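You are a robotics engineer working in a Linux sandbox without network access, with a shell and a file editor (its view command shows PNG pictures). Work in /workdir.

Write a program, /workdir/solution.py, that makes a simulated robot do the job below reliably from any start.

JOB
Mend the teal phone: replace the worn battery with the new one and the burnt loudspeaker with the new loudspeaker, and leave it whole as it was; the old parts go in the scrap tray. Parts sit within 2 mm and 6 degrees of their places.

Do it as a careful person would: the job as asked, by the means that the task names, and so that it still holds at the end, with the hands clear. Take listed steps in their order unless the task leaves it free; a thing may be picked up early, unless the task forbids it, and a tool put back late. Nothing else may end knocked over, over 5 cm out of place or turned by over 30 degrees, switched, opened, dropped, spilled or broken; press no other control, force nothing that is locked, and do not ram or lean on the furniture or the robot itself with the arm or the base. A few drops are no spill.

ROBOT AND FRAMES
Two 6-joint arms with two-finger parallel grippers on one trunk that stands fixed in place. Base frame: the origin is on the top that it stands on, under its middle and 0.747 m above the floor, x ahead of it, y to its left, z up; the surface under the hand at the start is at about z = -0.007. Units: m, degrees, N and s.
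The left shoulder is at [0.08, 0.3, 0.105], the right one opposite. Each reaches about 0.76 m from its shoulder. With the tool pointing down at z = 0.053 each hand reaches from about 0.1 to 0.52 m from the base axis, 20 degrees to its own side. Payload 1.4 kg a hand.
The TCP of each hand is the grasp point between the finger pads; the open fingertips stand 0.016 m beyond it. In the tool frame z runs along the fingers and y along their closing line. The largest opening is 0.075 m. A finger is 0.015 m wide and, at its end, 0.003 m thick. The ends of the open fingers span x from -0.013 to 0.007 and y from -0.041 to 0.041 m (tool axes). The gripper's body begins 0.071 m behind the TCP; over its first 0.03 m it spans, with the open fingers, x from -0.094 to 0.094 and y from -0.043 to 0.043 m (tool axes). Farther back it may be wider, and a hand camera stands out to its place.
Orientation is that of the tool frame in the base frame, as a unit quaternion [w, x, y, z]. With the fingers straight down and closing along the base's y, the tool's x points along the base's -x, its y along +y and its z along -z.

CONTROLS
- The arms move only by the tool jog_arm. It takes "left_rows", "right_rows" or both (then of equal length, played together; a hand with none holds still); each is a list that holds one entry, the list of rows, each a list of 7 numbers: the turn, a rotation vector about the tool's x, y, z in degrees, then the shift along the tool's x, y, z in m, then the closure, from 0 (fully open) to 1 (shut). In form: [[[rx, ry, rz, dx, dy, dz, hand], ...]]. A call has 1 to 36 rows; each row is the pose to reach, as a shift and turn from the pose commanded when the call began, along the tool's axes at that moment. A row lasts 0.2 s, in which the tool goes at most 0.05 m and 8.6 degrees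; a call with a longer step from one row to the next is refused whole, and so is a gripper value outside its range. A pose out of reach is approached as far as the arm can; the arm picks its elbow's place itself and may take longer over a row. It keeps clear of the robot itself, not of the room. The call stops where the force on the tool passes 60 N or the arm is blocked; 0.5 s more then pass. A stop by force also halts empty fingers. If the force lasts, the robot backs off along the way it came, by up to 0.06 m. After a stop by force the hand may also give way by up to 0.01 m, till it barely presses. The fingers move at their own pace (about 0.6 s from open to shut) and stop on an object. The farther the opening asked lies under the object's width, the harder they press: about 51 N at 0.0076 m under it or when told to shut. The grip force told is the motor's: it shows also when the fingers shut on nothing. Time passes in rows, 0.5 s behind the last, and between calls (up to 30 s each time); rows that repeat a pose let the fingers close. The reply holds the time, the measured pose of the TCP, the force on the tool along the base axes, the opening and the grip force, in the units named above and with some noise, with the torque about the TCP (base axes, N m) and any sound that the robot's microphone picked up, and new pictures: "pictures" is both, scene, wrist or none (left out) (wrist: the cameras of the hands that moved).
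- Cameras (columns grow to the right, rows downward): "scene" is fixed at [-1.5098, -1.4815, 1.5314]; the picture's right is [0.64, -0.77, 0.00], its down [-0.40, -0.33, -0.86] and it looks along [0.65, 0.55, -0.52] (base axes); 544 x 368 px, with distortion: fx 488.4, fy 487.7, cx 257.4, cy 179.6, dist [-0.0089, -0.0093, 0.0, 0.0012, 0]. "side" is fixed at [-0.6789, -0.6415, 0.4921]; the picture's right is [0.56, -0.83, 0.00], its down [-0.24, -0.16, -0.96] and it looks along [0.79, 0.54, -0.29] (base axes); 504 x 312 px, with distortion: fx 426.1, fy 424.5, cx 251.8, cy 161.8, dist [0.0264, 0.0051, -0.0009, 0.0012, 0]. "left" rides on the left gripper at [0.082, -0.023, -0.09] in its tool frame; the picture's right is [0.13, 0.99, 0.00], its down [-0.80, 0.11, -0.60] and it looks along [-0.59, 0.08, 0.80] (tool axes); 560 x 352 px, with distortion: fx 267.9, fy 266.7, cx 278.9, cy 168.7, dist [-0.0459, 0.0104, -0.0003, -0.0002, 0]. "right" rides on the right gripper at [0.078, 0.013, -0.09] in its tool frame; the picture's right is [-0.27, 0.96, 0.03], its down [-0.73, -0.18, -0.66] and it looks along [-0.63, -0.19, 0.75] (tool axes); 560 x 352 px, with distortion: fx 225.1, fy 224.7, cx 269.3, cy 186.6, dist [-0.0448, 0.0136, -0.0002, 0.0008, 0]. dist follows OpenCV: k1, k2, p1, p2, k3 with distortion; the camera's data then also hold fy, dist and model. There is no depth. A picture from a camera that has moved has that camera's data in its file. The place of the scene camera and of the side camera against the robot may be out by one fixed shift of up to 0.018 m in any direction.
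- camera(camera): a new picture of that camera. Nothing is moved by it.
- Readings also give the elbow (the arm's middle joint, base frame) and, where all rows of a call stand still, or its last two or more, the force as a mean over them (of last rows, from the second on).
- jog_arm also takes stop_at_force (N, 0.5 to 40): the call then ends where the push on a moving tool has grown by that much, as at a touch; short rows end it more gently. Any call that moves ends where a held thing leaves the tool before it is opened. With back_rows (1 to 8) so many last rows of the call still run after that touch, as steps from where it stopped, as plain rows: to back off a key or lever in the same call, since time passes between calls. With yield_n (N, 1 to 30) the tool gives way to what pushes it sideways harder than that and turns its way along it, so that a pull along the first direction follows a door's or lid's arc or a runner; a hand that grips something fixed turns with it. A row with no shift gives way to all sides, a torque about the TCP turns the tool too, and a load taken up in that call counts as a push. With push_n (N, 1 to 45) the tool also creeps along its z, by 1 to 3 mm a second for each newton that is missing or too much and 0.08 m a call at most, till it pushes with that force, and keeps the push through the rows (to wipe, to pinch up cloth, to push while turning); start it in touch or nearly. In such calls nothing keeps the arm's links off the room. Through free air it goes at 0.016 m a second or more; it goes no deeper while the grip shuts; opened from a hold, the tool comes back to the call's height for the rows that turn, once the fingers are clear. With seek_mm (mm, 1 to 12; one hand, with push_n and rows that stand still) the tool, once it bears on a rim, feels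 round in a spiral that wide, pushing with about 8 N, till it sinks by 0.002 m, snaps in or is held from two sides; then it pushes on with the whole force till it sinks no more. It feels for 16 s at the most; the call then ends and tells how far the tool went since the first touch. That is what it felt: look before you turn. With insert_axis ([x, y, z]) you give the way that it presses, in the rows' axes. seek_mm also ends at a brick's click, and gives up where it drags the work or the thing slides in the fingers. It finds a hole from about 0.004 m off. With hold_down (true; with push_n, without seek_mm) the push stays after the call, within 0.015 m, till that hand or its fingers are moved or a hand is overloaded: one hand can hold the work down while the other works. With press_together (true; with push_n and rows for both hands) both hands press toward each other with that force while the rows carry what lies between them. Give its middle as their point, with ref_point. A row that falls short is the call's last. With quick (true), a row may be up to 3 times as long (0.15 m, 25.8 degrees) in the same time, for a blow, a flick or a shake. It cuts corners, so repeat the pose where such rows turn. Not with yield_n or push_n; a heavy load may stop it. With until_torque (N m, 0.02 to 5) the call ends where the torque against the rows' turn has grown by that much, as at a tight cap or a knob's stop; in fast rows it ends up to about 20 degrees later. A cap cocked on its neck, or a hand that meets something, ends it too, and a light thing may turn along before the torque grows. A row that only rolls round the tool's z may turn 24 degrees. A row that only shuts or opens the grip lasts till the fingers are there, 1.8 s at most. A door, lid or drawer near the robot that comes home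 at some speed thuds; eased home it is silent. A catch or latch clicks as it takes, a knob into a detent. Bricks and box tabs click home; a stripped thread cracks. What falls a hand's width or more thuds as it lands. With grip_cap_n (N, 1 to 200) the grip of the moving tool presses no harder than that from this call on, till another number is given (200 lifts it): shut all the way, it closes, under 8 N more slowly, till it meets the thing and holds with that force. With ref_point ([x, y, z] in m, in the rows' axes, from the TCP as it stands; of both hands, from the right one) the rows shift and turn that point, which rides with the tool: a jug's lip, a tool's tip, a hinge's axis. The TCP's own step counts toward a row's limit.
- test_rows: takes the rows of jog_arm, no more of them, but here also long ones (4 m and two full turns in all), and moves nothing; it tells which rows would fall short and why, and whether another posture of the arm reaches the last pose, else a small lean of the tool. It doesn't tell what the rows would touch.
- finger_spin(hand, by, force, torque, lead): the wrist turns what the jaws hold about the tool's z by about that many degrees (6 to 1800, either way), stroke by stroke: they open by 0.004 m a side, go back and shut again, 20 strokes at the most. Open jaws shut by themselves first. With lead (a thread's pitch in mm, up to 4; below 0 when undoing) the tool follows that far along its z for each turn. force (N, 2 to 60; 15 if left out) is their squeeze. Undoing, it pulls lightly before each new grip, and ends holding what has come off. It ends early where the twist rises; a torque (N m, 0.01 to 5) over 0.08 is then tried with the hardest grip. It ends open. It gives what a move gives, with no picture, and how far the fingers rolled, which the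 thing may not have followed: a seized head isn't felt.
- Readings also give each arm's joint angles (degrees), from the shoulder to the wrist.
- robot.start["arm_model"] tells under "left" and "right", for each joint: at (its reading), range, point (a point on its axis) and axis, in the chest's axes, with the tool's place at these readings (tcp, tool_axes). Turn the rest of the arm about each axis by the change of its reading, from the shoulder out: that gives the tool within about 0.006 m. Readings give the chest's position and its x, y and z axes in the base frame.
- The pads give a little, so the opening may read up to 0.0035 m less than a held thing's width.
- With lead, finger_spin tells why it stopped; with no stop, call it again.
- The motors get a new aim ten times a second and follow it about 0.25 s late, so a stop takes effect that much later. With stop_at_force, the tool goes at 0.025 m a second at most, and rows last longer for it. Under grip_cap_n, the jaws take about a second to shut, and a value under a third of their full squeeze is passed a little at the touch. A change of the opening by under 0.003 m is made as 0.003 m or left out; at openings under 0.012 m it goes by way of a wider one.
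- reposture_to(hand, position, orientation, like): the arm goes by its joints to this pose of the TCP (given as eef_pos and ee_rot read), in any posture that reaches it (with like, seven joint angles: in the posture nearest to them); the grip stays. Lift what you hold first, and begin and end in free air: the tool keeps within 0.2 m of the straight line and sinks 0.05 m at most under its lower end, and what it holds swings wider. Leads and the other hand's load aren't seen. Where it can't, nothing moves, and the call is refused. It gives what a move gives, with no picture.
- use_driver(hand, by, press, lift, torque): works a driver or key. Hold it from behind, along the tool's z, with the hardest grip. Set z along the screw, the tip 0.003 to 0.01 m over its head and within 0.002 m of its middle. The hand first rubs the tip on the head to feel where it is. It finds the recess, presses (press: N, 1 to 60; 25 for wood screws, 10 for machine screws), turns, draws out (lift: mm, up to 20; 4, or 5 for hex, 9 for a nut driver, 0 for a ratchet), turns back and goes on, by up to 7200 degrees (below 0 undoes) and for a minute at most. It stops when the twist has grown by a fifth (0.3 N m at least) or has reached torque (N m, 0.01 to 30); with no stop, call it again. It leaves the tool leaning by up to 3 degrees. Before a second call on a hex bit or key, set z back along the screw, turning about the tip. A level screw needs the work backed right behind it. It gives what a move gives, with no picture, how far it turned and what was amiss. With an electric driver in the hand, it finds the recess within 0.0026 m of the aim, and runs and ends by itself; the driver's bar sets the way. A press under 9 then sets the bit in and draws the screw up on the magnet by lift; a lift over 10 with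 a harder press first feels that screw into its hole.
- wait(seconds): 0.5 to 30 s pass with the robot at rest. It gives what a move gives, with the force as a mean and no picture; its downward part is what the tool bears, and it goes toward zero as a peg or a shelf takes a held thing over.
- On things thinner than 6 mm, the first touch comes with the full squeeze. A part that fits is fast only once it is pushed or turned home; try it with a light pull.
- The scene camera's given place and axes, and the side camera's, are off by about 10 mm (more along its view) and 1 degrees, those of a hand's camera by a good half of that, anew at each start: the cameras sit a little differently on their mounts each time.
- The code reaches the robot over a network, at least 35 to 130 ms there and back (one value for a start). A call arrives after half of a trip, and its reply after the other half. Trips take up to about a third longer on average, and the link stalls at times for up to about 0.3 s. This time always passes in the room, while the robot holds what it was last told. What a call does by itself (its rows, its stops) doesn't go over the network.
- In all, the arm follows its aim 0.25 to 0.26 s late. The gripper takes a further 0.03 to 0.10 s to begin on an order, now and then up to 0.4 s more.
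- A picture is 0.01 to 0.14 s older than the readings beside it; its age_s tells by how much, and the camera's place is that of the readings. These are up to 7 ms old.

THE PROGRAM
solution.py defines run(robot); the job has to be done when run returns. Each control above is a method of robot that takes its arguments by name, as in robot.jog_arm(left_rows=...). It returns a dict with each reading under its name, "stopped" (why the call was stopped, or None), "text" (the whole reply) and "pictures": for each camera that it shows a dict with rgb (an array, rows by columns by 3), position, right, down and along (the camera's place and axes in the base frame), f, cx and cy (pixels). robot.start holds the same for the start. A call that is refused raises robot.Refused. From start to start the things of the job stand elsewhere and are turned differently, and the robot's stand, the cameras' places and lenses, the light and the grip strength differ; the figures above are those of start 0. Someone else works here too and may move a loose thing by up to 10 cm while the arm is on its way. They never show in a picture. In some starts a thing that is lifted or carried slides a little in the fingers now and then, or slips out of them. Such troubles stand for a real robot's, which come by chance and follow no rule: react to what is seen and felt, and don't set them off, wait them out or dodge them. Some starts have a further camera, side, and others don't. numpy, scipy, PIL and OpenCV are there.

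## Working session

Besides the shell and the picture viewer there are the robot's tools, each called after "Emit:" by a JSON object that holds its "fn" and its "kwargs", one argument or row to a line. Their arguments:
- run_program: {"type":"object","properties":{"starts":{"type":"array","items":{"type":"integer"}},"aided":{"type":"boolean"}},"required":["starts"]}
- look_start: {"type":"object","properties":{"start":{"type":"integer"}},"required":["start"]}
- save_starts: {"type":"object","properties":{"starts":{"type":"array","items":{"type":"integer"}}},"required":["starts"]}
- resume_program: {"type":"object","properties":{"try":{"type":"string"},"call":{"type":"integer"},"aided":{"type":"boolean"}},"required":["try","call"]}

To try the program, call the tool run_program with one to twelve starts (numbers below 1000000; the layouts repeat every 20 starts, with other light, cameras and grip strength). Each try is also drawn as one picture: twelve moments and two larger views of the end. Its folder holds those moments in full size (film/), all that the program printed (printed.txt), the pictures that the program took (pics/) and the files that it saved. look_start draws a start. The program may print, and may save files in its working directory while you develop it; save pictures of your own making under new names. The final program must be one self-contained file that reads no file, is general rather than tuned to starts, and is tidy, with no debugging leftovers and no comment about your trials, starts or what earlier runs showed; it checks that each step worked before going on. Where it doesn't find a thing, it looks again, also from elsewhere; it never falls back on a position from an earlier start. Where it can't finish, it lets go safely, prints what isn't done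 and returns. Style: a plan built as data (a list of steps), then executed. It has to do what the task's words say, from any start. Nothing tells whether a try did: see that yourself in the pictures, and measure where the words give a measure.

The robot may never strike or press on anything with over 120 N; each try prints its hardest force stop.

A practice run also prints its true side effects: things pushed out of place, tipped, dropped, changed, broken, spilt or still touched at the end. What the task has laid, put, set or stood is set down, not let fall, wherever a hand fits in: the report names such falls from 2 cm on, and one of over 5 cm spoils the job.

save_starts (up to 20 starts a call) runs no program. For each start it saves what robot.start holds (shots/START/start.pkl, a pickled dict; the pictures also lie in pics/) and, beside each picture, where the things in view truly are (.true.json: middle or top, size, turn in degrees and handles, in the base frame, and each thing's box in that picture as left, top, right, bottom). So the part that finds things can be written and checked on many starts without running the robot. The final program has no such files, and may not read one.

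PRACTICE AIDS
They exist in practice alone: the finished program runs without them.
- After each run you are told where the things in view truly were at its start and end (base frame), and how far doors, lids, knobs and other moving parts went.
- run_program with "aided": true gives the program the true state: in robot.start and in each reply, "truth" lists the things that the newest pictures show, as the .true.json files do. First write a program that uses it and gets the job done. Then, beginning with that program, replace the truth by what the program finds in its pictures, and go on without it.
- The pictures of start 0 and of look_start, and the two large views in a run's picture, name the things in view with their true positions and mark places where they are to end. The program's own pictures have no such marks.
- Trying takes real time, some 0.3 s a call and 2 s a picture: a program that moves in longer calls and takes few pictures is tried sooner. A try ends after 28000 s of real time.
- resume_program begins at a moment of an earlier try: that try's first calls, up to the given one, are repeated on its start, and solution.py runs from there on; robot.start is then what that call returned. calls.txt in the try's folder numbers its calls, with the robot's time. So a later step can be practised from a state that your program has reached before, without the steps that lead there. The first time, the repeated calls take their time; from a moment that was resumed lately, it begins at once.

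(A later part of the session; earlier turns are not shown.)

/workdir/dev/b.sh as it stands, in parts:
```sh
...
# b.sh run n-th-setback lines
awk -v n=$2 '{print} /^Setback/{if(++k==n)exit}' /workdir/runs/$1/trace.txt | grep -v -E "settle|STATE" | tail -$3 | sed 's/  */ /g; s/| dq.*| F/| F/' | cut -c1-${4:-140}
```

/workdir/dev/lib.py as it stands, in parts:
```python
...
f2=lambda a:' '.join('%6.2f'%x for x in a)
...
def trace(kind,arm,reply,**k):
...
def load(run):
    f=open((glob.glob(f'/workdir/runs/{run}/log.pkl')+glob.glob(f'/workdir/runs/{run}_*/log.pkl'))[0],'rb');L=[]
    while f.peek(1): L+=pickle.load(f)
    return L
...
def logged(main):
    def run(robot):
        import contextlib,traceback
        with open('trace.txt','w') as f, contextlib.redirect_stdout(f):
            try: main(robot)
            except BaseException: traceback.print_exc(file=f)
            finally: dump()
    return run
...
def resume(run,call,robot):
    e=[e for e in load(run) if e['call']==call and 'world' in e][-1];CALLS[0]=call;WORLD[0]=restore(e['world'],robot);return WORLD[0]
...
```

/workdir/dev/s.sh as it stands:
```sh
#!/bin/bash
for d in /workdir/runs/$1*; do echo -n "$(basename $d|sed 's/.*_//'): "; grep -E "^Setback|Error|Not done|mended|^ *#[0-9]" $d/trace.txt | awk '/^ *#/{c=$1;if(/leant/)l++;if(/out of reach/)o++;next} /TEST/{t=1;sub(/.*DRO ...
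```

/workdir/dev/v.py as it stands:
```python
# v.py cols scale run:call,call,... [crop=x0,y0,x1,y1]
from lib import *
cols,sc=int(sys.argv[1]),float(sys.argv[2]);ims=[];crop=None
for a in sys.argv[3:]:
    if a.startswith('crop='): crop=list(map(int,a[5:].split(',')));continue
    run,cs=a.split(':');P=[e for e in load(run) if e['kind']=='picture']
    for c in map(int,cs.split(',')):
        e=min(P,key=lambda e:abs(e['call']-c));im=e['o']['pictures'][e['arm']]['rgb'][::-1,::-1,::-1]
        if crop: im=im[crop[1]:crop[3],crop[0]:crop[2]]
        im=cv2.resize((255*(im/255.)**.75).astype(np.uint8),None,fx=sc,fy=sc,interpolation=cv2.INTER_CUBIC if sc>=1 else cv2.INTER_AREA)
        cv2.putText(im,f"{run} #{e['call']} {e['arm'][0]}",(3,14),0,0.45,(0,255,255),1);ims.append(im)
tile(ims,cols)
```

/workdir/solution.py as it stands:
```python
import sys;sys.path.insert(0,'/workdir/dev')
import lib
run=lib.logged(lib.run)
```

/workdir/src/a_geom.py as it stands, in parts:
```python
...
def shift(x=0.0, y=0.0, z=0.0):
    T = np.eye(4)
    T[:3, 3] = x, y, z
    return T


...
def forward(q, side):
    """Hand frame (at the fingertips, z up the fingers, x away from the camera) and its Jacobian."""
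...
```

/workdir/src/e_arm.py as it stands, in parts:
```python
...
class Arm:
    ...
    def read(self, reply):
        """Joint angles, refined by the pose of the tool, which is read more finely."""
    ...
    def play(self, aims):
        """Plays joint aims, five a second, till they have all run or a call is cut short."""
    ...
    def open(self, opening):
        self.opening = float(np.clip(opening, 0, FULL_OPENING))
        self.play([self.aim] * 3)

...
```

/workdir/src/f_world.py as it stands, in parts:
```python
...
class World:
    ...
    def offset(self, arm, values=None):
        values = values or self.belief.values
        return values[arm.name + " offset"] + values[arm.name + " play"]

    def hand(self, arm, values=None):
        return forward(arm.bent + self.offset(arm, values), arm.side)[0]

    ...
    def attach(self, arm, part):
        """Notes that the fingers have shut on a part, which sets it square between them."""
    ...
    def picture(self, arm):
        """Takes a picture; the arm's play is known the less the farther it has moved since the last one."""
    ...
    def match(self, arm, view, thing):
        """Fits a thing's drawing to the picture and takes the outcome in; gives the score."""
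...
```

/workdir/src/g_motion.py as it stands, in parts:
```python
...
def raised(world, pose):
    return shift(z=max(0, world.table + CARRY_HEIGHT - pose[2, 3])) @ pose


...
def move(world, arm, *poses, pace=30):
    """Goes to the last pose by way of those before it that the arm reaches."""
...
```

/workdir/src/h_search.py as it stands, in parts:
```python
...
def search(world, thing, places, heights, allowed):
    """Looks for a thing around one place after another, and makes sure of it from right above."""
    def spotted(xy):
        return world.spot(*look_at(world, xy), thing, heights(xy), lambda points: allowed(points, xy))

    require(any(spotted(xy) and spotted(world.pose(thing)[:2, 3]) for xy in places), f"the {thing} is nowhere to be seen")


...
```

Emit:
{"fn": "run_program", "kwargs": {
  "starts": [170,171,172,173,174,175,176,177,178,179,154,156]
}}

```text
start 170: the simulator could not run this start; take another

start 171: the program ran to its end; ended at 911 s after 545 calls; force stops 0; side effects: none; picture: runs/043_start171/film.png
truly, at the start (base frame, m): phone frame middle [0.316, 0.067, 0.024], turned -99.0 degrees; battery middle [0.338, 0.347, 0.005], turned -129.0 degrees; loudspeaker middle [0.323, 0.287, 0.005], turned 77.0 degrees; back shell middle [0.316, 0.067, 0.027], turned -99.0 degrees; scrap top [0.295, -0.242, -0.005], turned -92.0 degrees; parts rest middle [0.329, 0.322, -0.003], turned -104.0 degrees; scrap tray middle [0.295, -0.242, 0.004], turned -92.0 degrees; leaflet middle [0.546, 0.137, 0.125], turned -98.0 degrees; air duster can middle [0.549, -0.435, 0.075], turned -118.0 degrees; shell carton middle [0.629, 0.463, 0.081], turned -96.0 degrees; shell carton middle [0.632, 0.467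, 0.045], turned -91.0 degrees; shell carton middle [0.636, 0.472, 0.009], turned -98.0 degrees; wire spool middle [0.506, -0.71, 0.006], turned -99.0 degrees
truly, at the end (base frame, m): phone frame middle [0.316, 0.067, 0.024], turned -99.0 degrees; battery middle [0.31, 0.068, 0.026], turned -99.0 degrees; loudspeaker middle [0.263, 0.063, 0.026], turned -99.0 degrees; back shell middle [0.316, 0.067, 0.027], turned -99.0 degrees; worn battery middle [0.311, -0.215, -0.003], turned -59.0 degrees; burnt loudspeaker middle [0.308, -0.28, -0.003], turned -179.0 degrees; scrap top [0.295, -0.242, -0.005], turned -92.0 degrees; scrap tray middle [0.295, -0.242, 0.004], turned -92.0 degrees; parts rest middle [0.329, 0.322, -0.003], turned -104.0 degrees; air duster can middle [0.549, -0.435, 0.075], turned -118.0 degrees

start 172: the program ran to its end; ended at 667 s after 429 calls; force stops 0; side effects: none; picture: runs/043_start172/film.png
truly, at the start (base frame, m): phone frame middle [0.334, 0.112, 0.027], turned -75.0 degrees; battery middle [0.274, 0.35, 0.009], turned -88.0 degrees; loudspeaker middle [0.279, 0.293, 0.009], turned 105.0 degrees; back shell middle [0.334, 0.112, 0.03], turned -75.0 degrees; scrap top [0.444, -0.164, -0.001], turned -90.0 degrees; leaflet middle [0.547, 0.186, 0.125], turned -69.0 degrees; scrap tray middle [0.444, -0.164, 0.008], turned -90.0 degrees; parts rest middle [0.278, 0.328, 0.001], turned -83.0 degrees; air duster can middle [0.766, -0.266, 0.087], turned -128.0 degrees; shell carton middle [0.481, 0.656, 0.078], turned -61.0 degrees
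truly, at the end (base frame, m): phone frame middle [0.334, 0.112, 0.027], turned -75.0 degrees; battery middle [0.328, 0.111, 0.03], turned -75.0 degrees; back shell middle [0.334, 0.112, 0.03], turned -75.0 degrees; worn battery middle [0.449, -0.189, 0.001], turned -91.0 degrees; burnt loudspeaker middle [0.45, -0.122, 0.001], turned -150.0 degrees; scrap top [0.444, -0.164, -0.001], turned -90.0 degrees; parts rest middle [0.278, 0.328, 0.001], turned -83.0 degrees; scrap tray middle [0.444, -0.164, 0.008], turned -90.0 degrees; shell carton middle [0.481, 0.656, 0.078], turned -61.0 degrees; shell carton middle [0.481, 0.662, 0.045], turned -56.0 degrees; shell carton middle [0.481, 0.668, 0.012], turned -63.0 degrees; leaflet middle [0.547, 0.186, 0.125], turned -69.0 degrees

start 173: the program ran to its end; ended at 674 s after 439 calls; force stops 0; side effects: none; picture: runs/043_start173/film.png
truly, at the start (base frame, m): phone frame middle [0.343, -0.093, 0.028], turned -94.0 degrees; battery middle [0.333, 0.131, 0.011], turned -74.0 degrees; loudspeaker middle [0.338, 0.073, 0.011], turned 106.0 degrees; back shell middle [0.343, -0.093, 0.031], turned -94.0 degrees; scrap top [0.324, -0.414, 0.0], turned -95.0 degrees; scrap tray middle [0.324, -0.414, 0.009], turned -95.0 degrees; parts rest middle [0.337, 0.108, 0.002], turned -79.0 degrees; shell carton middle [0.631, 0.373, 0.083], turned -75.0 degrees; shell carton middle [0.633, 0.379, 0.048], turned -70.0 degrees; shell carton middle [0.634, 0.385, 0.014], turned -77.0 degrees; leaflet middle [0.547, -0.023, 0.126], turned -95.0 degrees; air duster can middle [0.586, -0.589, 0.082], turned -44.0 degrees
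truly, at the end (base frame, m): phone frame middle [0.343, -0.093, 0.028], turned -94.0 degrees; camera module middle [0.396, -0.082, 0.03], turned -94.0 degrees; battery middle [0.337, -0.093, 0.031], turned -94.0 degrees; loudspeaker middle [0.292, -0.101, 0.031], turned -94.0 degrees; large board cover middle [0.384, -0.097, 0.031], turned -95.0 degrees; back shell middle [0.343, -0.093, 0.031], turned -94.0 degrees; worn battery middle [0.325, -0.387, 0.002], turned -90.0 degrees; burnt loudspeaker middle [0.319, -0.45, 0.002], turned -180.0 degrees; scrap top [0.324, -0.414, 0.0], turned -95.0 degrees; scrap tray middle [0.324, -0.414, 0.009], turned -95.0 degrees; parts rest middle [0.337, 0.108, 0.002], turned -79.0 degrees; shell carton middle [0.631, 0.373, 0.083], turned -75.0 degrees; shell carton middle [0.633, 0.379, 0.048], turned -70.0 degrees; shell carton middle [0.634, 0.385, 0.014], turned -77.0 degrees

start 174: the program ran to its end; ended at 768 s after 483 calls; force stops 0; side effects: none; picture: runs/043_start174/film.png
truly, at the start (base frame, m): phone frame middle [0.291, 0.038, 0.023], turned -93.0 degrees; battery middle [0.303, 0.268, 0.006], turned 121.0 degrees; loudspeaker middle [0.341, 0.215, 0.006], turned 132.0 degrees; back shell middle [0.291, 0.038, 0.027], turned -93.0 degrees; scrap top [0.298, -0.278, -0.005], turned -86.0 degrees; parts rest middle [0.321, 0.248, -0.002], turned -55.0 degrees; scrap tray middle [0.298, -0.278, 0.003], turned -86.0 degrees; leaflet middle [0.53, 0.15, 0.122], turned -87.0 degrees; shell carton middle [0.561, 0.498, 0.074], turned -107.0 degrees; shell carton middle [0.565, 0.502, 0.041], turned -102.0 degrees; shell carton middle [0.569, 0.506, 0.008], turned -109.0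 degrees; air duster can middle [0.608, -0.508, 0.083], turned -100.0 degrees
truly, at the end (base frame, m): phone frame middle [0.291, 0.038, 0.023], turned -93.0 degrees; battery middle [0.285, 0.038, 0.026], turned -92.0 degrees; loudspeaker middle [0.24, 0.028, 0.026], turned -92.0 degrees; back shell middle [0.291, 0.038, 0.027], turned -93.0 degrees; worn battery middle [0.294, -0.252, -0.003], turned -90.0 degrees; burnt loudspeaker middle [0.298, -0.312, -0.003], turned 151.0 degrees; scrap top [0.298, -0.278, -0.005], turned -86.0 degrees; scrap tray middle [0.298, -0.278, 0.003], turned -86.0 degrees; parts rest middle [0.321, 0.248, -0.002], turned -55.0 degrees; shell carton middle [0.561, 0.498, 0.074], turned -107.0 degrees; shell carton middle [0.565, 0.502, 0.041], turned -102.0 degrees; shell carton middle [0.569, 0.506, 0.008], turned -109.0 degrees; air duster can middle [0.608, -0.508, 0.083], turned -100.0 degrees

start 175: the program ran to its end; ended at 777 s after 494 calls; force stops 0; side effects: none; picture: runs/043_start175/film.png
truly, at the start (base frame, m): phone frame middle [0.352, 0.058, 0.032], turned -84.0 degrees; battery middle [0.263, 0.319, 0.013], turned -91.0 degrees; loudspeaker middle [0.25, 0.256, 0.013], turned 108.0 degrees; back shell middle [0.352, 0.058, 0.035], turned -84.0 degrees; scrap top [0.409, -0.266, 0.002], turned -94.0 degrees; scrap tray middle [0.409, -0.266, 0.011], turned -94.0 degrees; parts rest middle [0.256, 0.292, 0.004], turned -96.0 degrees; leaflet middle [0.571, 0.107, 0.124], turned -79.0 degrees; shell carton middle [0.545, 0.541, 0.087], turned -140.0 degrees; shell carton middle [0.551, 0.542, 0.051], turned -135.0 degrees; shell carton middle [0.556, 0.543, 0.016],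 turned -142.0 degrees; air duster can middle [0.741, -0.444, 0.084], turned -32.0 degrees
truly, at the end (base frame, m): phone frame middle [0.352, 0.058, 0.032], turned -84.0 degrees; battery middle [0.345, 0.058, 0.035], turned -84.0 degrees; loudspeaker middle [0.3, 0.04, 0.035], turned -83.0 degrees; back shell middle [0.352, 0.058, 0.035], turned -84.0 degrees; worn battery middle [0.413, -0.29, 0.004], turned -60.0 degrees; burnt loudspeaker middle [0.417, -0.228, 0.004], turned -149.0 degrees; scrap top [0.409, -0.266, 0.002], turned -94.0 degrees; parts rest middle [0.256, 0.292, 0.004], turned -95.0 degrees; scrap tray middle [0.409, -0.266, 0.011], turned -94.0 degrees; shell carton middle [0.545, 0.541, 0.087], turned -140.0 degrees; shell carton middle [0.551, 0.542, 0.051], turned -135.0 degrees; shell carton middle [0.556, 0.543, 0.016], turned -142.0 degrees

start 176: the program ran to its end; ended at 858 s after 511 calls; force stops 0; side effects: none; picture: runs/043_start176/film.png
truly, at the start (base frame, m): phone frame middle [0.304, 0.064, 0.022], turned -79.0 degrees; battery middle [0.247, 0.299, 0.004], turned 91.0 degrees; loudspeaker middle [0.242, 0.229, 0.004], turned -107.0 degrees; back shell middle [0.304, 0.064, 0.025], turned -79.0 degrees; scrap top [0.399, -0.211, -0.006], turned -98.0 degrees; scrap tray middle [0.399, -0.211, 0.002], turned -98.0 degrees; leaflet middle [0.529, 0.19, 0.126], turned -83.0 degrees; parts rest middle [0.244, 0.266, -0.004], turned -92.0 degrees; shell carton middle [0.484, 0.562, 0.073], turned -106.0 degrees; shell carton middle [0.488, 0.566, 0.04], turned -101.0 degrees; air duster can middle [0.701, -0.33, 0.086], turned -50.0 degrees; shell carton middle [0.492, 0.57, 0.007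], turned -108.0 degrees
truly, at the end (base frame, m): phone frame middle [0.304, 0.064, 0.022], turned -79.0 degrees; battery middle [0.297, 0.062, 0.025], turned -79.0 degrees; back shell middle [0.304, 0.064, 0.025], turned -79.0 degrees; worn battery middle [0.4, -0.237, -0.004], turned -92.0 degrees; scrap top [0.399, -0.211, -0.006], turned -98.0 degrees; parts rest middle [0.244, 0.266, -0.004], turned -92.0 degrees; scrap tray middle [0.399, -0.211, 0.002], turned -98.0 degrees; shell carton middle [0.484, 0.562, 0.073], turned -106.0 degrees; shell carton middle [0.488, 0.566, 0.04], turned -101.0 degrees; shell carton middle [0.492, 0.57, 0.007], turned -108.0 degrees; leaflet middle [0.529, 0.19, 0.126], turned -83.0 degrees

start 177: the program ran to its end; ended at 798 s after 496 calls; force stops 0; side effects: none; picture: runs/043_start177/film.png
truly, at the start (base frame, m): phone frame middle [0.355, 0.031, 0.031], turned -76.0 degrees; battery middle [0.196, 0.123, 0.012], turned 102.0 degrees; loudspeaker middle [0.2, 0.056, 0.012], turned 86.0 degrees; back shell middle [0.355, 0.031, 0.034], turned -76.0 degrees; scrap top [0.468, -0.242, 0.0], turned -61.0 degrees; scrap tray middle [0.468, -0.242, 0.008], turned -61.0 degrees; leaflet middle [0.592, 0.158, 0.131], turned -80.0 degrees; shell carton middle [0.477, 0.536, 0.078], turned -38.0 degrees; shell carton middle [0.475, 0.541, 0.046], turned -33.0 degrees; shell carton middle [0.473, 0.546, 0.013], turned -40.0 degrees; parts rest middle [0.198, 0.092, 0.003], turned -82.0 degrees; air duster can middle [0.729, -0.355, 0.093], turned -83.0 degrees
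truly, at the end (base frame, m): phone frame middle [0.355, 0.031, 0.031], turned -76.0 degrees; battery middle [0.349, 0.029, 0.034], turned -76.0 degrees; loudspeaker middle [0.306, 0.006, 0.034], turned -76.0 degrees; back shell middle [0.355, 0.031, 0.034], turned -76.0 degrees; worn battery middle [0.459, -0.218, 0.002], turned -120.0 degrees; burnt loudspeaker middle [0.493, -0.274, 0.002], turned 120.0 degrees; scrap top [0.468, -0.242, 0.0], turned -61.0 degrees; shell carton middle [0.477, 0.536, 0.078], turned -38.0 degrees; shell carton middle [0.475, 0.541, 0.046], turned -33.0 degrees; shell carton middle [0.473, 0.546, 0.013], turned -40.0 degrees; parts rest middle [0.198, 0.092, 0.003], turned -82.0 degrees; scrap tray middle [0.468, -0.242, 0.008], turned -61.0 degrees

start 178: the program ran to its end; ended at 686 s after 437 calls; force stops 0; side effects: none; picture: runs/043_start178/film.png
truly, at the start (base frame, m): phone frame middle [0.339, 0.04, 0.024], turned -85.0 degrees; battery middle [0.321, 0.209, 0.005], turned -33.0 degrees; loudspeaker middle [0.361, 0.154, 0.005], turned -52.0 degrees; back shell middle [0.339, 0.04, 0.027], turned -85.0 degrees; scrap top [0.37, -0.237, -0.006], turned -68.0 degrees; scrap tray middle [0.37, -0.237, 0.002], turned -68.0 degrees; parts rest middle [0.338, 0.184, -0.004], turned -45.0 degrees; leaflet middle [0.547, 0.176, 0.12], turned -84.0 degrees; air duster can middle [0.63, -0.418, 0.085], turned -104.0 degrees; shell carton middle [0.531, 0.563, 0.072], turned -130.0 degrees; shell carton middle [0.537, 0.565, 0.039], turned -125.0 degrees; shell carton middle [0.542, 0.567, 0.007], turned -132.0 degrees
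truly, at the end (base frame, m): phone frame middle [0.339, 0.04, 0.024], turned -85.0 degrees; battery middle [0.332, 0.04, 0.026], turned -85.0 degrees; back shell middle [0.339, 0.04, 0.027], turned -85.0 degrees; worn battery middle [0.362, -0.213, -0.004], turned -63.0 degrees; burnt loudspeaker middle [0.387, -0.274, -0.004], turned 148.0 degrees; scrap top [0.37, -0.237, -0.006], turned -68.0 degrees; scrap tray middle [0.37, -0.237, 0.002], turned -68.0 degrees; parts rest middle [0.338, 0.184, -0.004], turned -45.0 degrees; shell carton middle [0.531, 0.563, 0.072], turned -130.0 degrees; shell carton middle [0.537, 0.565, 0.039], turned -125.0 degrees; shell carton middle [0.542, 0.567, 0.007], turned -132.0 degrees; leaflet middle [0.547, 0.176, 0.12], turned -84.0 degrees; air duster can middle [0.63, -0.418, 0.085], turned -104.0 degrees

start 179: the program ran to its end; ended at 314 s after 172 calls; force stops 0; side effects: none; picture: runs/043_start179/film.png
truly, at the start (base frame, m): phone frame middle [0.35, 0.015, 0.026], turned -81.0 degrees; battery middle [0.182, 0.124, 0.007], turned -88.0 degrees; loudspeaker middle [0.199, 0.067, 0.007], turned 96.0 degrees; back shell middle [0.35, 0.015, 0.03], turned -81.0 degrees; scrap top [0.422, -0.255, -0.003], turned -83.0 degrees; scrap tray middle [0.422, -0.255, 0.005], turned -83.0 degrees; leaflet middle [0.577, 0.12, 0.122], turned -79.0 degrees; shell carton middle [0.512, 0.532, 0.084], turned -101.0 degrees; shell carton middle [0.516, 0.536, 0.047], turned -96.0 degrees; shell carton middle [0.52, 0.54, 0.011], turned -103.0 degrees; parts rest middle [0.189, 0.104, -0.001], turned -79.0 degrees; air duster can middle [0.745, -0.479, 0.078], turned -116.0 degrees
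truly, at the end (base frame, m): phone frame middle [0.307, 0.245, -0.005], turned -91.0 degrees; battery middle [0.182, 0.124, 0.007], turned -88.0 degrees; loudspeaker middle [0.199, 0.067, 0.007], turned 96.0 degrees; back shell middle [0.307, 0.245, -0.001], turned -91.0 degrees; scrap top [0.422, -0.255, -0.003], turned -83.0 degrees; scrap tray middle [0.422, -0.255, 0.005], turned -83.0 degrees; parts rest middle [0.189, 0.104, -0.001], turned -79.0 degrees; shell carton middle [0.512, 0.532, 0.084], turned -101.0 degrees; shell carton middle [0.516, 0.536, 0.047], turned -96.0 degrees; shell carton middle [0.52, 0.54, 0.011], turned -103.0 degrees

start 154: the program ran to its end; ended at 861 s after 535 calls; force stops 0; side effects: none; picture: runs/043_start154/film.png
truly, at the start (base frame, m): phone frame middle [0.291, 0.038, 0.023], turned -93.0 degrees; battery middle [0.303, 0.268, 0.006], turned 121.0 degrees; loudspeaker middle [0.341, 0.215, 0.006], turned 132.0 degrees; back shell middle [0.291, 0.038, 0.027], turned -93.0 degrees; scrap top [0.298, -0.278, -0.005], turned -86.0 degrees; parts rest middle [0.321, 0.248, -0.002], turned -55.0 degrees; scrap tray middle [0.298, -0.278, 0.003], turned -86.0 degrees; leaflet middle [0.53, 0.15, 0.122], turned -87.0 degrees; shell carton middle [0.561, 0.498, 0.074], turned -107.0 degrees; shell carton middle [0.565, 0.502, 0.041], turned -102.0 degrees; shell carton middle [0.569, 0.506, 0.008], turned -109.0 degrees; air duster can middle [0.608, -0.508, 0.083], turned -100.0 degrees
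truly, at the end (base frame, m): phone frame middle [0.291, 0.038, 0.023], turned -93.0 degrees; battery middle [0.285, 0.038, 0.026], turned -93.0 degrees; back shell middle [0.291, 0.038, 0.027], turned -92.0 degrees; worn battery middle [0.293, -0.252, -0.003], turned -90.0 degrees; burnt loudspeaker middle [0.298, -0.315, -0.003], turned -179.0 degrees; scrap top [0.298, -0.278, -0.005], turned -86.0 degrees; scrap tray middle [0.298, -0.278, 0.003], turned -86.0 degrees; parts rest middle [0.321, 0.248, -0.002], turned -55.0 degrees; shell carton middle [0.561, 0.498, 0.074], turned -107.0 degrees; shell carton middle [0.565, 0.502, 0.041], turned -102.0 degrees; shell carton middle [0.569, 0.506, 0.008], turned -109.0 degrees; air duster can middle [0.608, -0.508, 0.083], turned -100.0 degrees

start 156: the program ran to its end; ended at 710 s after 436 calls; force stops 0; side effects: none; picture: runs/043_start156/film.png
truly, at the start (base frame, m): phone frame middle [0.304, 0.064, 0.022], turned -79.0 degrees; battery middle [0.247, 0.299, 0.004], turned 91.0 degrees; back shell middle [0.304, 0.064, 0.025], turned -79.0 degrees; scrap top [0.399, -0.211, -0.006], turned -98.0 degrees; scrap tray middle [0.399, -0.211, 0.002], turned -98.0 degrees; leaflet middle [0.529, 0.19, 0.126], turned -83.0 degrees; parts rest middle [0.244, 0.266, -0.004], turned -92.0 degrees; shell carton middle [0.484, 0.562, 0.073], turned -106.0 degrees; shell carton middle [0.488, 0.566, 0.04], turned -101.0 degrees; air duster can middle [0.701, -0.33, 0.086], turned -50.0 degrees; shell carton middle [0.492, 0.57, 0.007], turned -108.0 degrees
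truly, at the end (base frame, m): phone frame middle [0.304, 0.064, 0.022], turned -79.0 degrees; battery middle [0.297, 0.062, 0.025], turned -79.0 degrees; back shell middle [0.304, 0.064, 0.025], turned -79.0 degrees; worn battery middle [0.399, -0.237, -0.004], turned -92.0 degrees; burnt loudspeaker middle [0.41, -0.175, -0.004], turned 149.0 degrees; scrap top [0.399, -0.211, -0.006], turned -98.0 degrees; parts rest middle [0.244, 0.266, -0.004], turned -92.0 degrees; scrap tray middle [0.399, -0.211, 0.002], turned -98.0 degrees; shell carton middle [0.484, 0.562, 0.073], turned -106.0 degrees; shell carton middle [0.488, 0.566, 0.04], turned -101.0 degrees; shell carton middle [0.492, 0.57, 0.007], turned -108.0 degrees; leaflet middle [0.529, 0.19, 0.126], turned -83.0 degrees
```

```bash
cd /workdir/dev; ./s.sh 043 | cut -c1-600; awk '/STEP set_aside \[.shell/{p=1} p{print} /Setback/{if(++k==2)exit}' ../runs/043_start179/trace.txt | grep -v -E "settle|STATE" | sed 's/  */ /g; s/| dq.*| F/| F/' | cut -c1-140 | head -110
```

```text
start154: #535 The phone is mended.; 
start156: #293 upper cover isn't where it was; #436 The phone is mended.; 
start171: #157 lower cover didn't come off; +#487 shell isn't where it was; #545 The phone is mended.; 
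start172: #429 The phone is mended.; 
start173: #439 The phone is mended.; 
start174: #483 The phone is mended.; 
start175: #494 The phone is mended.; 
start176: #344 upper cover isn't where it was; #511 The phone is mended.; 
start177: #439 shell isn't where it was; #496 The phone is mended.; 
start178: #437 The phone is mended.; 
start179: #101 phone isn't where it was; ++++++#172 Not done: set aside upper cover; 
STEP set_aside ['shell'] call 57 cpu 18
 #58 play l n11 t104 p 354.4 19.6 55.1 | F -1.9 0.4 -1.6 | gap 74.9 
 #59 picture left
 fit phone -0.64 -1.15 0.46 -0.46 -0.03 -0.26 -0.14 score 0.79 share 0.97
 #60 play l n5 t106 p 351.1 19.8 47.8 | F 0.1 0.1 0.0 | gap 36.7 
 #61 picture left
 fit phone 0.08 0.43 0.11 -0.15 0.06 0.04 -0.08 score 0.79 share 0.83
 #62 play l n6 t108 p 350.4 19.9 38.2 | F -0.4 0.2 0.4 | gap 36.7 
 #63 play l n6 t110 p 350.1 19.3 38.1 | F 0.3 -0.4 -0.4 | gap 36.7 
 #64 play l n6 t111 p 350.6 19.4 38.0 | F 1.8 -1.4 0.7 | gap 36.7 
 #65 play l n6 t113 p 350.7 19.1 38.1 | F 1.3 -0.8 -0.1 | gap 36.7 
 #66 picture left
 fit phone 0.13 -0.15 -0.23 -0.20 0.01 0.04 0.01 score 0.79 share 0.81
 ALIGN 0.89 -1.03 0.24 0.23 -0.41 -0.15
 #67 play l n9 t116 p 349.6 20.7 34.2 | F -0.6 -0.3 1.1 | gap 36.7 
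 PUSH -2 -1.04 1.54 -4.04 0.27 0.32 0.04 
 #68 play l n9 t118 p 349.7 21.1 33.7 | F 0.0 0.5 4.0 | gap 36.7 
 PUSH -6 -0.95 1.93 -4.53 0.45 0.23 0.03 
 #69 play l n9 t120 p 350.0 21.3 33.5 | F 1.5 -1.7 9.4 | gap 36.7 
 PUSH -9 -0.64 2.21 -4.75 0.46 0.21 0.05 
 #70 picture left
 fit phone 0.37 0.51 0.51 -0.01 0.01 0.07 0.01 score 0.79 share 0.81
 FELT ['phone'] 2.61 -2.30 0.82 -0.01 -0.77 -0.11 0.9943088301118169
 #71 play l n6 t122 p 352.5 18.2 39.7 | F -1.9 1.3 -0.7 | gap 36.7 
 #72 play l n5 t124 p 352.6 17.5 44.7 | F -0.9 0.7 -1.7 | gap 73.8 
 #73 picture left
 fit phone -0.17 -0.23 -0.20 -0.02 0.07 0.04 -0.04 score 0.79 share 0.97
 #74 play l n6 t126 p 351.8 18.7 38.2 | F -1.0 1.2 -0.3 | gap 73.8 
 #75 picture left
 fit phone 0.19 -0.23 0.06 -0.09 -0.01 -0.03 -0.04 score 0.79 share 0.97
 ALIGN 0.22 -0.29 -0.85 0.37 -0.24 0.06
 #76 play l n6 t128 p 352.6 18.1 31.2 | F 1.1 -0.9 0.7 | gap 73.8 
 #77 play l n6 t130 p 352.6 18.2 30.9 | F -0.6 0.5 -0.4 | gap 73.8 
 #78 play l n6 t132 p 353.1 17.5 30.7 | F -1.0 0.5 -0.5 | gap 73.8 
 #79 play l n6 t134 p 353.2 18.0 30.7 | F -0.8 1.4 -0.8 | gap 73.8 
 #80 play l n6 t136 p 350.9 19.4 29.3 | F -1.8 1.9 -0.9 | gap 73.8 
 #81 play l n6 t137 p 353.8 17.4 31.4 | F 0.8 -0.9 -0.3 | gap 73.8 
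 #82 play l n6 t139 p 351.5 19.0 29.2 | F -1.0 1.4 -0.1 | gap 73.8 
 #83 play l n6 t141 p 353.8 17.3 31.4 | F 0.4 0.1 -0.2 | gap 73.8 
 #84 picture left
 fit phone 0.14 -0.03 -0.08 -0.03 0.02 0.03 -0.05 score 0.78 share 0.96
 ALIGN -1.79 1.27 -1.83 0.70 0.20 -0.03
 #85 play l n6 t143 p 352.4 17.6 29.5 | F -0.7 -0.8 0.9 | gap 73.8 
 #86 picture left
 fit phone 0.01 0.16 -0.03 0.05 0.04 0.01 -0.00 score 0.77 share 0.96
 ALIGN -1.01 0.69 0.21 0.44 -0.09 -0.01
 #87 play l n3 t145 p 352.7 18.2 29.5 | F 0.7 -0.8 1.2 | gap 61.2 {'heard': 'pop'}
 GAP shell 61.199999999999996 60.801114279658805 1.0000180742848144
 #88 picture left
 fit phone 0.23 -0.29 0.14 -0.15 -0.08 -0.01 -0.02 score 0.78 share 0.92
 GRIPPED -0.81 -0.08 0.20 0.23 -0.08 -0.01 1.0021248046728686
 #89 play l n9 t147 p 352.8 19.2 30.2 | F -0.6 -0.3 -5.1 | gap 61.2 {'heard': 'snap'}
 PUSH 1 0.15 0.97 0.63 0.07 0.16 0.13 popsnap
 #90 play l n7 t149 p 354.7 17.1 40.1 | F 0.1 -0.5 -0.9 | gap 61.2 {'heard': 'pop'}
 #91 picture left
 fit shell -0.11 0.11 0.09 -0.25 -0.62 -0.15 0.00 score 0.71 share 0.81
 #92 play l n13 t153 p 311.7 246.8 55.0 | F 1.3 0.3 -0.6 | gap 61.2 
 #93 picture left
 BELOW [228. 0. 0. 0.]
 fit shell -0.01 -0.01 -0.10 -0.03 -0.03 0.04 -0.08 score 0.70 share 0.81
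 #94 play l n8 t155 p 308.1 247.1 8.1 | F -1.0 0.0 -1.1 | gap 61.2 
 #95 play l n10 t158 p 309.5 246.9 -2.2 | F 1.2 -0.6 3.8 | gap 61.2 
 LAID 2.82 -0.89 1.34 -0.10 -0.69 -0.06
 #96 play l n3 t159 p 309.3 247.8 -1.9 | F -0.4 -0.2 3.3 | gap 61.2 
 #97 play l n3 t160 p 309.2 247.8 -1.8 | F -0.5 0.8 0.0 | gap 73.1 
 #98 play l n12 t163 p 311.2 247.5 55.0 | F 0.1 -1.0 -0.4 | gap 73.1 
 #99 picture left
 fit shell -0.78 0.70 0.23 0.20 0.24 -0.01 0.05 score 0.69 share 1.00
STEP set_aside ['upper cover'] call 99 cpu 21
 #100 play l n13 t169 p 394.5 25.4 54.0 | F -3.3 2.2 -0.8 | gap 73.1 
 #101 picture left
 fit phone 0.08 -1.59 -0.07 -0.01 -0.27 0.15 0.03 score 0.23 share 0.58
 fit phone -2.58 -1.96 -0.21 0.45 -0.30 0.20 0.03 score 0.22 share 0.57
Setback: the phone isn't where it was
STEP set_aside ['upper cover'] call 101 cpu 24
 #102 play l n3 t171 p 394.5 25.2 54.1 | F 0.6 -0.2 -1.0 | gap 73.1 
 #103 play l n5 t172 p 394.5 25.2 54.2 | F 0.0 -0.4 0.5 | gap 73.1 
 #104 play r n3 t174 p 180.9 -413.2 97.1 | F -0.3 -0.1 -0.1 | gap 74.9 
 #105 play r n5 t175 p 180.8 -413.5 97.1 | F 0.1 0.8 -0.1 | gap 74.9 
 #106 play l n10 t178 p 328.9 43.7 94.1 | F -1.0 0.2 -1.5 | gap 73.1 
 #107 reset l n0 t0 p 328.9 43.9 94.0 | F 0.8 1.0 -0.7 | gap 73.1 {'sure': True}
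 #108 reset r n0 t0 p 180.8 -413.5 97.1 | F 0.3 -0.2 -0.2 | gap 74.9 {'sure': True}
 #109 picture left
 fit phone 0.69 1.35 -0.91 -0.18 0.08 0.18 -0.07 score 0.33 share 1.00
 fit phone 1.00 1.27 -1.87 -0.44 0.39 0.12 -0.00 score 0.34 share 1.00
 #110 play l n19 t186 p 175.0 421.7 137.8 | F -0.4 0.5 -0.1 | gap 73.1 
 #111 play r n21 t191 p 396.0 16.2 54.8 | F -1.6 -1.2 0.0 | gap 74.9 
 #112 picture right
 fit phone 0.87 -0.81 0.65 0.26 -0.08 -0.08 0.01 score 0.22 share 0.55
 fit phone -9.10 -0.57 1.15 0.05 1.35 -0.15 -0.03 score 0.24 share 0.51
Setback: the phone isn't where it was
```

```bash
cd /workdir/runs; python3 - <<'E'
import glob,re,collections
S=collections.defaultdict(list);F=collections.defaultdict(list)
for d in sorted(glob.glob('02[0-9]_*')+glob.glob('03[0-9]_*')+glob.glob('04*')):
    try: L=open(d+'/trace.txt').read().splitlines()
    except: continue
    for i,l in enumerate(L):
        if l.startswith('STEP'): step=l
        if (m:=re.match(r' *GAP ([a-z ]+) \d',l)) and 'install' not in step:
            h=lambda l:(re.search(r"'heard': '([^']*)'",l) or [0,''])[1]
            g=h(L[i-1]);seq=[];f=0;j=i+1;fz=0
            while j<len(L) and not(seq and 'picture' in L[j]) and 'Setback' not in L[j]:
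                if ' play ' in L[j]:
                    push='PUSH' in L[j+1]
                    seq.append(('p:' if push else 'm:')+h(L[j]))
                    if push: f=float(L[j+1].split()[1]);fz=min(fz,float(L[j].split('| F')[1].split()[2]))
                j+=1
            pat=' '.join(['g:'+g]*bool(g)+[s for s in seq if len(s)>2])
            S[m[1],pat].append(d[:3]+'_'+d[9:]);F[m[1]].append(f)
for k,v in sorted(S.items()): print(k,len(v),v[:6] if len(v)<12 else '')
for k,v in F.items(): print(k,sorted(collections.Counter(v).items()))
E
cd ../dev; python3 v.py 2 0.9 043_start179:88,91,99,109
```

```text
('burnt speaker', '') 6 ['032_7', '033_100', '035_111', '035_112', '035_117', '035_118']
('burnt speaker', 'g:pop') 5 ['026_0', '027_3', '040_138', '040_140', '042_152']
('burnt speaker', 'p:pop') 104 
('lower cover', '') 3 ['035_108', '043_171', '043_171']
('lower cover', 'g:pop') 1 ['032_6']
('lower cover', 'p:pop') 109 
('shell', '') 2 ['021_13', '023_0']
('shell', 'g:pop') 4 ['032_6', '033_103', '041_145', '042_163']
('shell', 'g:pop p:snap m:pop') 1 ['043_179']
('shell', 'p:pop') 108 
('upper cover', '') 2 ['033_101', '033_105']
('upper cover', 'p:pop') 110 
('worn battery', '') 1 ['033_102']
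('worn battery', 'g:pop') 14 
('worn battery', 'p:pop') 96 
shell [(1.0, 8), (3.0, 15), (5.0, 15), (7.0, 16), (9.0, 14), (11.0, 8), (13.0, 14), (14.0, 1), (15.0, 11), (17.0, 6), (19.0, 4), (21.0, 1), (24.0, 2)]
upper cover [(0, 2), (1.0, 33), (3.0, 32), (5.0, 14), (7.0, 9), (9.0, 7), (11.0, 4), (13.0, 5), (15.0, 3), (16.0, 1), (17.0, 1), (19.0, 1)]
lower cover [(0, 1), (1.0, 38), (3.0, 26), (5.0, 19), (7.0, 8), (9.0, 7), (11.0, 1), (12.0, 1), (13.0, 8), (15.0, 3), (17.0, 1)]
worn battery [(0, 1), (1.0, 38), (3.0, 14), (5.0, 13), (7.0, 15), (9.0, 11), (11.0, 4), (13.0, 3), (15.0, 6), (17.0, 3), (19.0, 2), (20.0, 1)]
burnt speaker [(0, 6), (1.0, 58), (3.0, 11), (5.0, 14), (6.0, 1), (7.0, 4), (9.0, 5), (11.0, 2), (13.0, 7), (15.0, 6), (17.0, 1)]
```

View /workdir/pics/m.png

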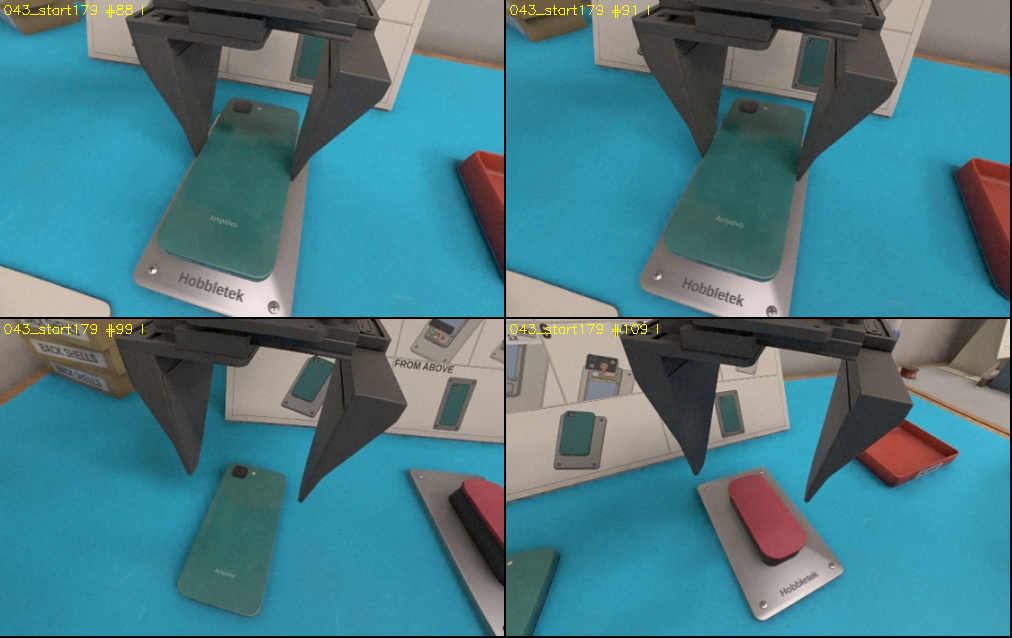

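```bash
cd /workdir/dev; cat > x5.py <<'E'
import sys;sys.path.insert(0,'/workdir/dev')
import lib
from lib import *
def main(robot):
    w=resume('043_start179',88,robot);arm=w.arms[0];arm.read(robot.start)
    w.attach(arm,'shell')
    J = forward(arm.angles + w.offset(arm), arm.side)[1]
    step=np.linalg.solve(J,[0,0,1,0,0,0]);pn=np.degrees(J[2])/1000/STIFFNESS;a=arm.aim.copy()
    for f in (2,4,6,8,10,13,16,20):
        arm.play(np.linspace(arm.aim,a+2*step+f*pn,4)[1:])
    move(w,arm,shift(z=40)@raised(w,w.hand(arm)),pace=8)
    move(w,arm,shift(y=90)@w.hand(arm))
    w.picture(arm)
run=logged(main)
E
cp x5.py ../solution.py; python3 - <<'E'
from lib import *
for e in load('043_start179'):
    if e['call'] in(85,87,89,90) and e['kind']=='play': print(e['call'],e['o']['left_ft_torque'],e['o']['left_wrist_force'],e['o']['left_gripper_force'],f2(e['q']),f2(e['q']-e['aim']),[l for l in e['o']['text'].split('\n') if 'heard' in l])
E
```

```text
85 [-0.03, -0.02, 0.02] [-0.7, -0.8, 0.9] 0.1  39.50  39.98  68.77  72.48  90.04  46.71   0.12   0.35  -0.20   0.04   0.07  -0.02 []
87 [-0.02, -0.02, 0.01] [0.7, -0.8, 1.2] 58.1  39.48  39.95  68.78  72.51  90.18  46.70   0.09   0.32  -0.18   0.07   0.22  -0.03 ['heard: pop']
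89 [-0.1, 0.01, 0.04] [-0.6, -0.3, -5.1] 58.0  39.34  39.98  68.61  72.82  90.13  46.69  -0.09   0.70   0.87  -0.71   0.20  -0.01 ['heard: snap']
90 [0.01, -0.06, -0.02] [0.1, -0.5, -0.9] 57.9  39.39  41.19  64.40  76.30  90.12  46.60   0.04   1.70   1.25  -2.01   0.00  -0.08 ['heard: pop']
```

Emit:
{"fn": "resume_program", "kwargs": {
  "try": "043_start179",
  "call": 88
}}

```text
start 179: the program ran to its end; ended at 159 s after 11 calls; force stops 0; side effects: ph shell is still touched; picture: runs/044_start179/film.png
truly, at the start (base frame, m): phone frame middle [0.35, 0.015, 0.026], turned -81.0 degrees; battery middle [0.182, 0.124, 0.007], turned -88.0 degrees; loudspeaker middle [0.199, 0.067, 0.007], turned 96.0 degrees; back shell middle [0.35, 0.015, 0.03], turned -81.0 degrees; scrap top [0.422, -0.255, -0.003], turned -83.0 degrees; scrap tray middle [0.422, -0.255, 0.005], turned -83.0 degrees; leaflet middle [0.577, 0.12, 0.122], turned -79.0 degrees; shell carton middle [0.512, 0.532, 0.084], turned -101.0 degrees; shell carton middle [0.516, 0.536, 0.047], turned -96.0 degrees; shell carton middle [0.52, 0.54, 0.011], turned -103.0 degrees; parts rest middle [0.189, 0.104, -0.001], turned -79.0 degrees; air duster can middle [0.745, -0.479, 0.078], turned -116.0 degrees
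truly, at the end (base frame, m): phone frame middle [0.366, 0.096, 0.089], turned -80.0 degrees; battery middle [0.182, 0.124, 0.007], turned -88.0 degrees; loudspeaker middle [0.199, 0.067, 0.007], turned 96.0 degrees; back shell middle [0.366, 0.096, 0.092], turned -80.0 degrees; scrap top [0.422, -0.255, -0.003], turned -83.0 degrees; leaflet middle [0.577, 0.12, 0.122], turned -79.0 degrees; parts rest middle [0.189, 0.104, -0.001], turned -79.0 degrees; scrap tray middle [0.422, -0.255, 0.005], turned -83.0 degrees
```

```bash
cd /workdir/dev; cut -c1-150 ../runs/044_start179/trace.txt; cat > x5.py <<'E'
import sys;sys.path.insert(0,'/workdir/dev')
import lib
from lib import *
def main(robot):
    w=resume('043_start179',86,robot);arm=w.arms[0];arm.read(robot.start)
    for o in (66,61,57,53,0): arm.open(o);print(robot.wait(seconds=0.5)['left_gripper_force'])
    w.attach(arm,'shell')
    any(rise > 7 for rise in push(w, arm, 1, range(1, 23, 2)))
    move(w,arm,shift(z=40)@raised(w,w.hand(arm)),pace=8)
    move(w,arm,shift(y=90)@w.hand(arm))
    w.picture(arm)
run=logged(main)
E
cp x5.py ../solution.py
```

```text
   #89 play l n3 t146 p 352.7 18.6 30.1 | dq 0.0 1.0 0.4 -0.4 0.5 -0.0 | F -1.3 1.0 -0.3 | gap 61.2 
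   #90 play l n3 t147 p 352.8 18.7 30.5 | dq -0.0 1.5 0.7 -0.7 0.9 -0.0 | F -1.0 0.5 -6.7 | gap 61.2 {'heard': 'snap'}
   #91 play l n3 t148 p 352.7 18.6 30.8 | dq -0.0 2.0 1.0 -1.0 1.2 -0.0 | F -1.3 0.2 -8.1 | gap 61.2 
   #92 play l n3 t150 p 352.6 18.5 31.0 | dq -0.0 2.5 1.3 -1.3 1.6 -0.0 | F 1.9 -0.8 -6.1 | gap 61.2 
   #93 play l n3 t151 p 352.8 18.9 31.3 | dq -0.1 3.0 1.7 -1.6 2.0 -0.1 | F 2.1 -1.1 -9.4 | gap 61.2 
   #94 play l n3 t152 p 352.3 18.5 31.6 | dq -0.0 3.8 2.1 -2.0 2.5 -0.0 | F 0.5 -1.1 -8.9 | gap 61.2 
   #95 play l n3 t153 p 352.4 18.5 31.9 | dq -0.0 4.6 2.6 -2.5 3.1 -0.1 | F 1.2 -0.3 -13.3 | gap 61.2 
   #96 play l n3 t154 p 352.3 18.5 32.1 | dq -0.1 5.7 3.2 -3.1 3.8 -0.1 | F 0.2 0.2 -15.8 | gap 61.2 
   #97 play l n12 t157 p 368.1 6.9 93.2 | dq -0.0 0.2 -0.4 -0.9 -0.1 -0.0 | F 0.9 -1.5 -0.5 | gap 61.2 {'heard': 'pop'}
   #98 play l n7 t159 p 368.5 99.0 91.4 | dq -0.2 0.5 0.5 0.2 0.5 0.2 | F 1.1 -1.3 -0.4 | gap 61.2 
   #99 picture left
```

Emit:
{"fn": "resume_program", "kwargs": {
  "try": "043_start179",
  "call": 86
}}

```text
start 179: the program ran to its end; ended at 167 s after 16 calls; force stops 0; side effects: ph shell is still touched; picture: runs/045_start179/film.png
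truly, at the start (base frame, m): phone frame middle [0.35, 0.015, 0.026], turned -81.0 degrees; battery middle [0.182, 0.124, 0.007], turned -88.0 degrees; loudspeaker middle [0.199, 0.067, 0.007], turned 96.0 degrees; back shell middle [0.35, 0.015, 0.03], turned -81.0 degrees; scrap top [0.422, -0.255, -0.003], turned -83.0 degrees; scrap tray middle [0.422, -0.255, 0.005], turned -83.0 degrees; leaflet middle [0.577, 0.12, 0.122], turned -79.0 degrees; shell carton middle [0.512, 0.532, 0.084], turned -101.0 degrees; shell carton middle [0.516, 0.536, 0.047], turned -96.0 degrees; shell carton middle [0.52, 0.54, 0.011], turned -103.0 degrees; parts rest middle [0.189, 0.104, -0.001], turned -79.0 degrees; air duster can middle [0.745, -0.479, 0.078], turned -116.0 degrees
truly, at the end (base frame, m): phone frame middle [0.35, 0.015, 0.026], turned -81.0 degrees; battery middle [0.182, 0.124, 0.007], turned -88.0 degrees; loudspeaker middle [0.199, 0.067, 0.007], turned 96.0 degrees; large board cover middle [0.392, 0.022, 0.03], turned -81.0 degrees; narrow bottom cover middle [0.298, 0.006, 0.03], turned -81.0 degrees; back shell middle [0.367, 0.095, 0.095], turned -80.0 degrees; worn battery middle [0.343, 0.013, 0.029], turned -81.0 degrees; scrap top [0.422, -0.255, -0.003], turned -83.0 degrees; leaflet middle [0.577, 0.12, 0.122], turned -79.0 degrees; parts rest middle [0.189, 0.104, -0.001], turned -79.0 degrees; scrap tray middle [0.422, -0.255, 0.005], turned -83.0 degrees
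```

```bash
cut -c1-150 /workdir/runs/045_start179/trace.txt
```

```text
   #87 play l n3 t144 p 352.4 17.5 29.6 | dq 0.1 0.4 -0.2 0.1 0.0 0.0 | F -0.4 0.5 -1.0 | gap 65.8 
0.2
   #88 play l n3 t147 p 352.3 18.4 29.3 | dq 0.1 0.4 -0.2 0.2 0.2 -0.0 | F -0.5 0.4 0.3 | gap 61.9 {'heard': 'pop'}
6.5
   #89 play l n3 t149 p 352.5 18.2 29.3 | dq 0.1 0.3 -0.2 0.1 0.2 -0.0 | F -0.3 -0.5 0.9 | gap 61.2 
36.9
   #90 play l n3 t151 p 352.2 18.5 29.4 | dq 0.1 0.4 -0.3 0.2 0.2 -0.0 | F -0.9 0.4 -0.6 | gap 61.2 
57.1
   #91 play l n3 t154 p 352.2 18.5 29.4 | dq 0.1 0.4 -0.3 0.2 0.2 -0.0 | F -1.5 0.2 0.4 | gap 61.2 
57.2
   #92 play l n9 t157 p 352.5 18.1 32.1 | dq 0.0 0.6 0.5 -0.5 0.2 -0.0 | F -2.1 2.1 -1.6 | gap 61.2 
      PUSH 1   0.23  -0.36   2.70  -0.10  -0.02   0.01 pop
   #93 play l n9 t160 p 352.6 18.1 34.0 | dq 0.0 1.1 0.5 -0.4 0.6 0.0 | F -0.2 0.2 -1.8 | gap 61.2 
      PUSH 3   0.39  -0.34   4.62  -0.13  -0.02   0.06 pop
   #94 play l n9 t162 p 352.4 17.9 36.6 | dq 0.0 1.5 0.6 -0.5 0.8 0.0 | F -0.3 -0.5 -0.7 | gap 61.2 
      PUSH 5   0.23  -0.58   7.20  -0.30  -0.07   0.07 pop
   #95 play l n11 t165 p 367.0 7.5 94.5 | dq -0.1 -0.1 -0.2 -0.9 -0.0 -0.1 | F 2.0 -2.2 0.5 | gap 61.2 
   #96 play l n7 t167 p 368.8 98.3 94.3 | dq -0.1 0.9 -0.4 0.6 0.4 0.1 | F 1.0 -0.8 0.2 | gap 61.2 
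   #97 picture left
```

```bash
cd /workdir/dev; cat > x5.py <<'E'
import sys;sys.path.insert(0,'/workdir/dev')
import lib
from lib import *
def main(robot):
    w=resume('043_start179',88,robot);arm=w.arms[0];arm.read(robot.start)
    w.attach(arm,'shell')
    any(rise > 7 for rise in push(w, arm, 1, range(1, 41, 2)))
    move(w,arm,shift(z=40)@raised(w,w.hand(arm)),pace=8)
    move(w,arm,shift(y=90)@w.hand(arm))
    w.picture(arm)
run=logged(main)
E
cp x5.py ../solution.py
```

```text
(no output)
```

Emit:
{"fn": "resume_program", "kwargs": {
  "try": "043_start179",
  "call": 88
}}

```text
start 179: the program ran to its end; ended at 157 s after 6 calls; force stops 0; side effects: ph shell is still touched; picture: runs/046_start179/film.png
truly, at the start (base frame, m): phone frame middle [0.35, 0.015, 0.026], turned -81.0 degrees; battery middle [0.182, 0.124, 0.007], turned -88.0 degrees; loudspeaker middle [0.199, 0.067, 0.007], turned 96.0 degrees; back shell middle [0.35, 0.015, 0.03], turned -81.0 degrees; scrap top [0.422, -0.255, -0.003], turned -83.0 degrees; scrap tray middle [0.422, -0.255, 0.005], turned -83.0 degrees; leaflet middle [0.577, 0.12, 0.122], turned -79.0 degrees; shell carton middle [0.512, 0.532, 0.084], turned -101.0 degrees; shell carton middle [0.516, 0.536, 0.047], turned -96.0 degrees; shell carton middle [0.52, 0.54, 0.011], turned -103.0 degrees; parts rest middle [0.189, 0.104, -0.001], turned -79.0 degrees; air duster can middle [0.745, -0.479, 0.078], turned -116.0 degrees
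truly, at the end (base frame, m): phone frame middle [0.35, 0.015, 0.026], turned -81.0 degrees; battery middle [0.182, 0.124, 0.007], turned -88.0 degrees; loudspeaker middle [0.199, 0.067, 0.007], turned 96.0 degrees; large board cover middle [0.392, 0.022, 0.03], turned -81.0 degrees; narrow bottom cover middle [0.298, 0.006, 0.03], turned -81.0 degrees; back shell middle [0.364, 0.099, 0.095], turned -80.0 degrees; worn battery middle [0.343, 0.013, 0.029], turned -81.0 degrees; scrap top [0.422, -0.255, -0.003], turned -83.0 degrees; leaflet middle [0.577, 0.12, 0.122], turned -79.0 degrees; parts rest middle [0.189, 0.104, -0.001], turned -79.0 degrees; scrap tray middle [0.422, -0.255, 0.005], turned -83.0 degrees
```

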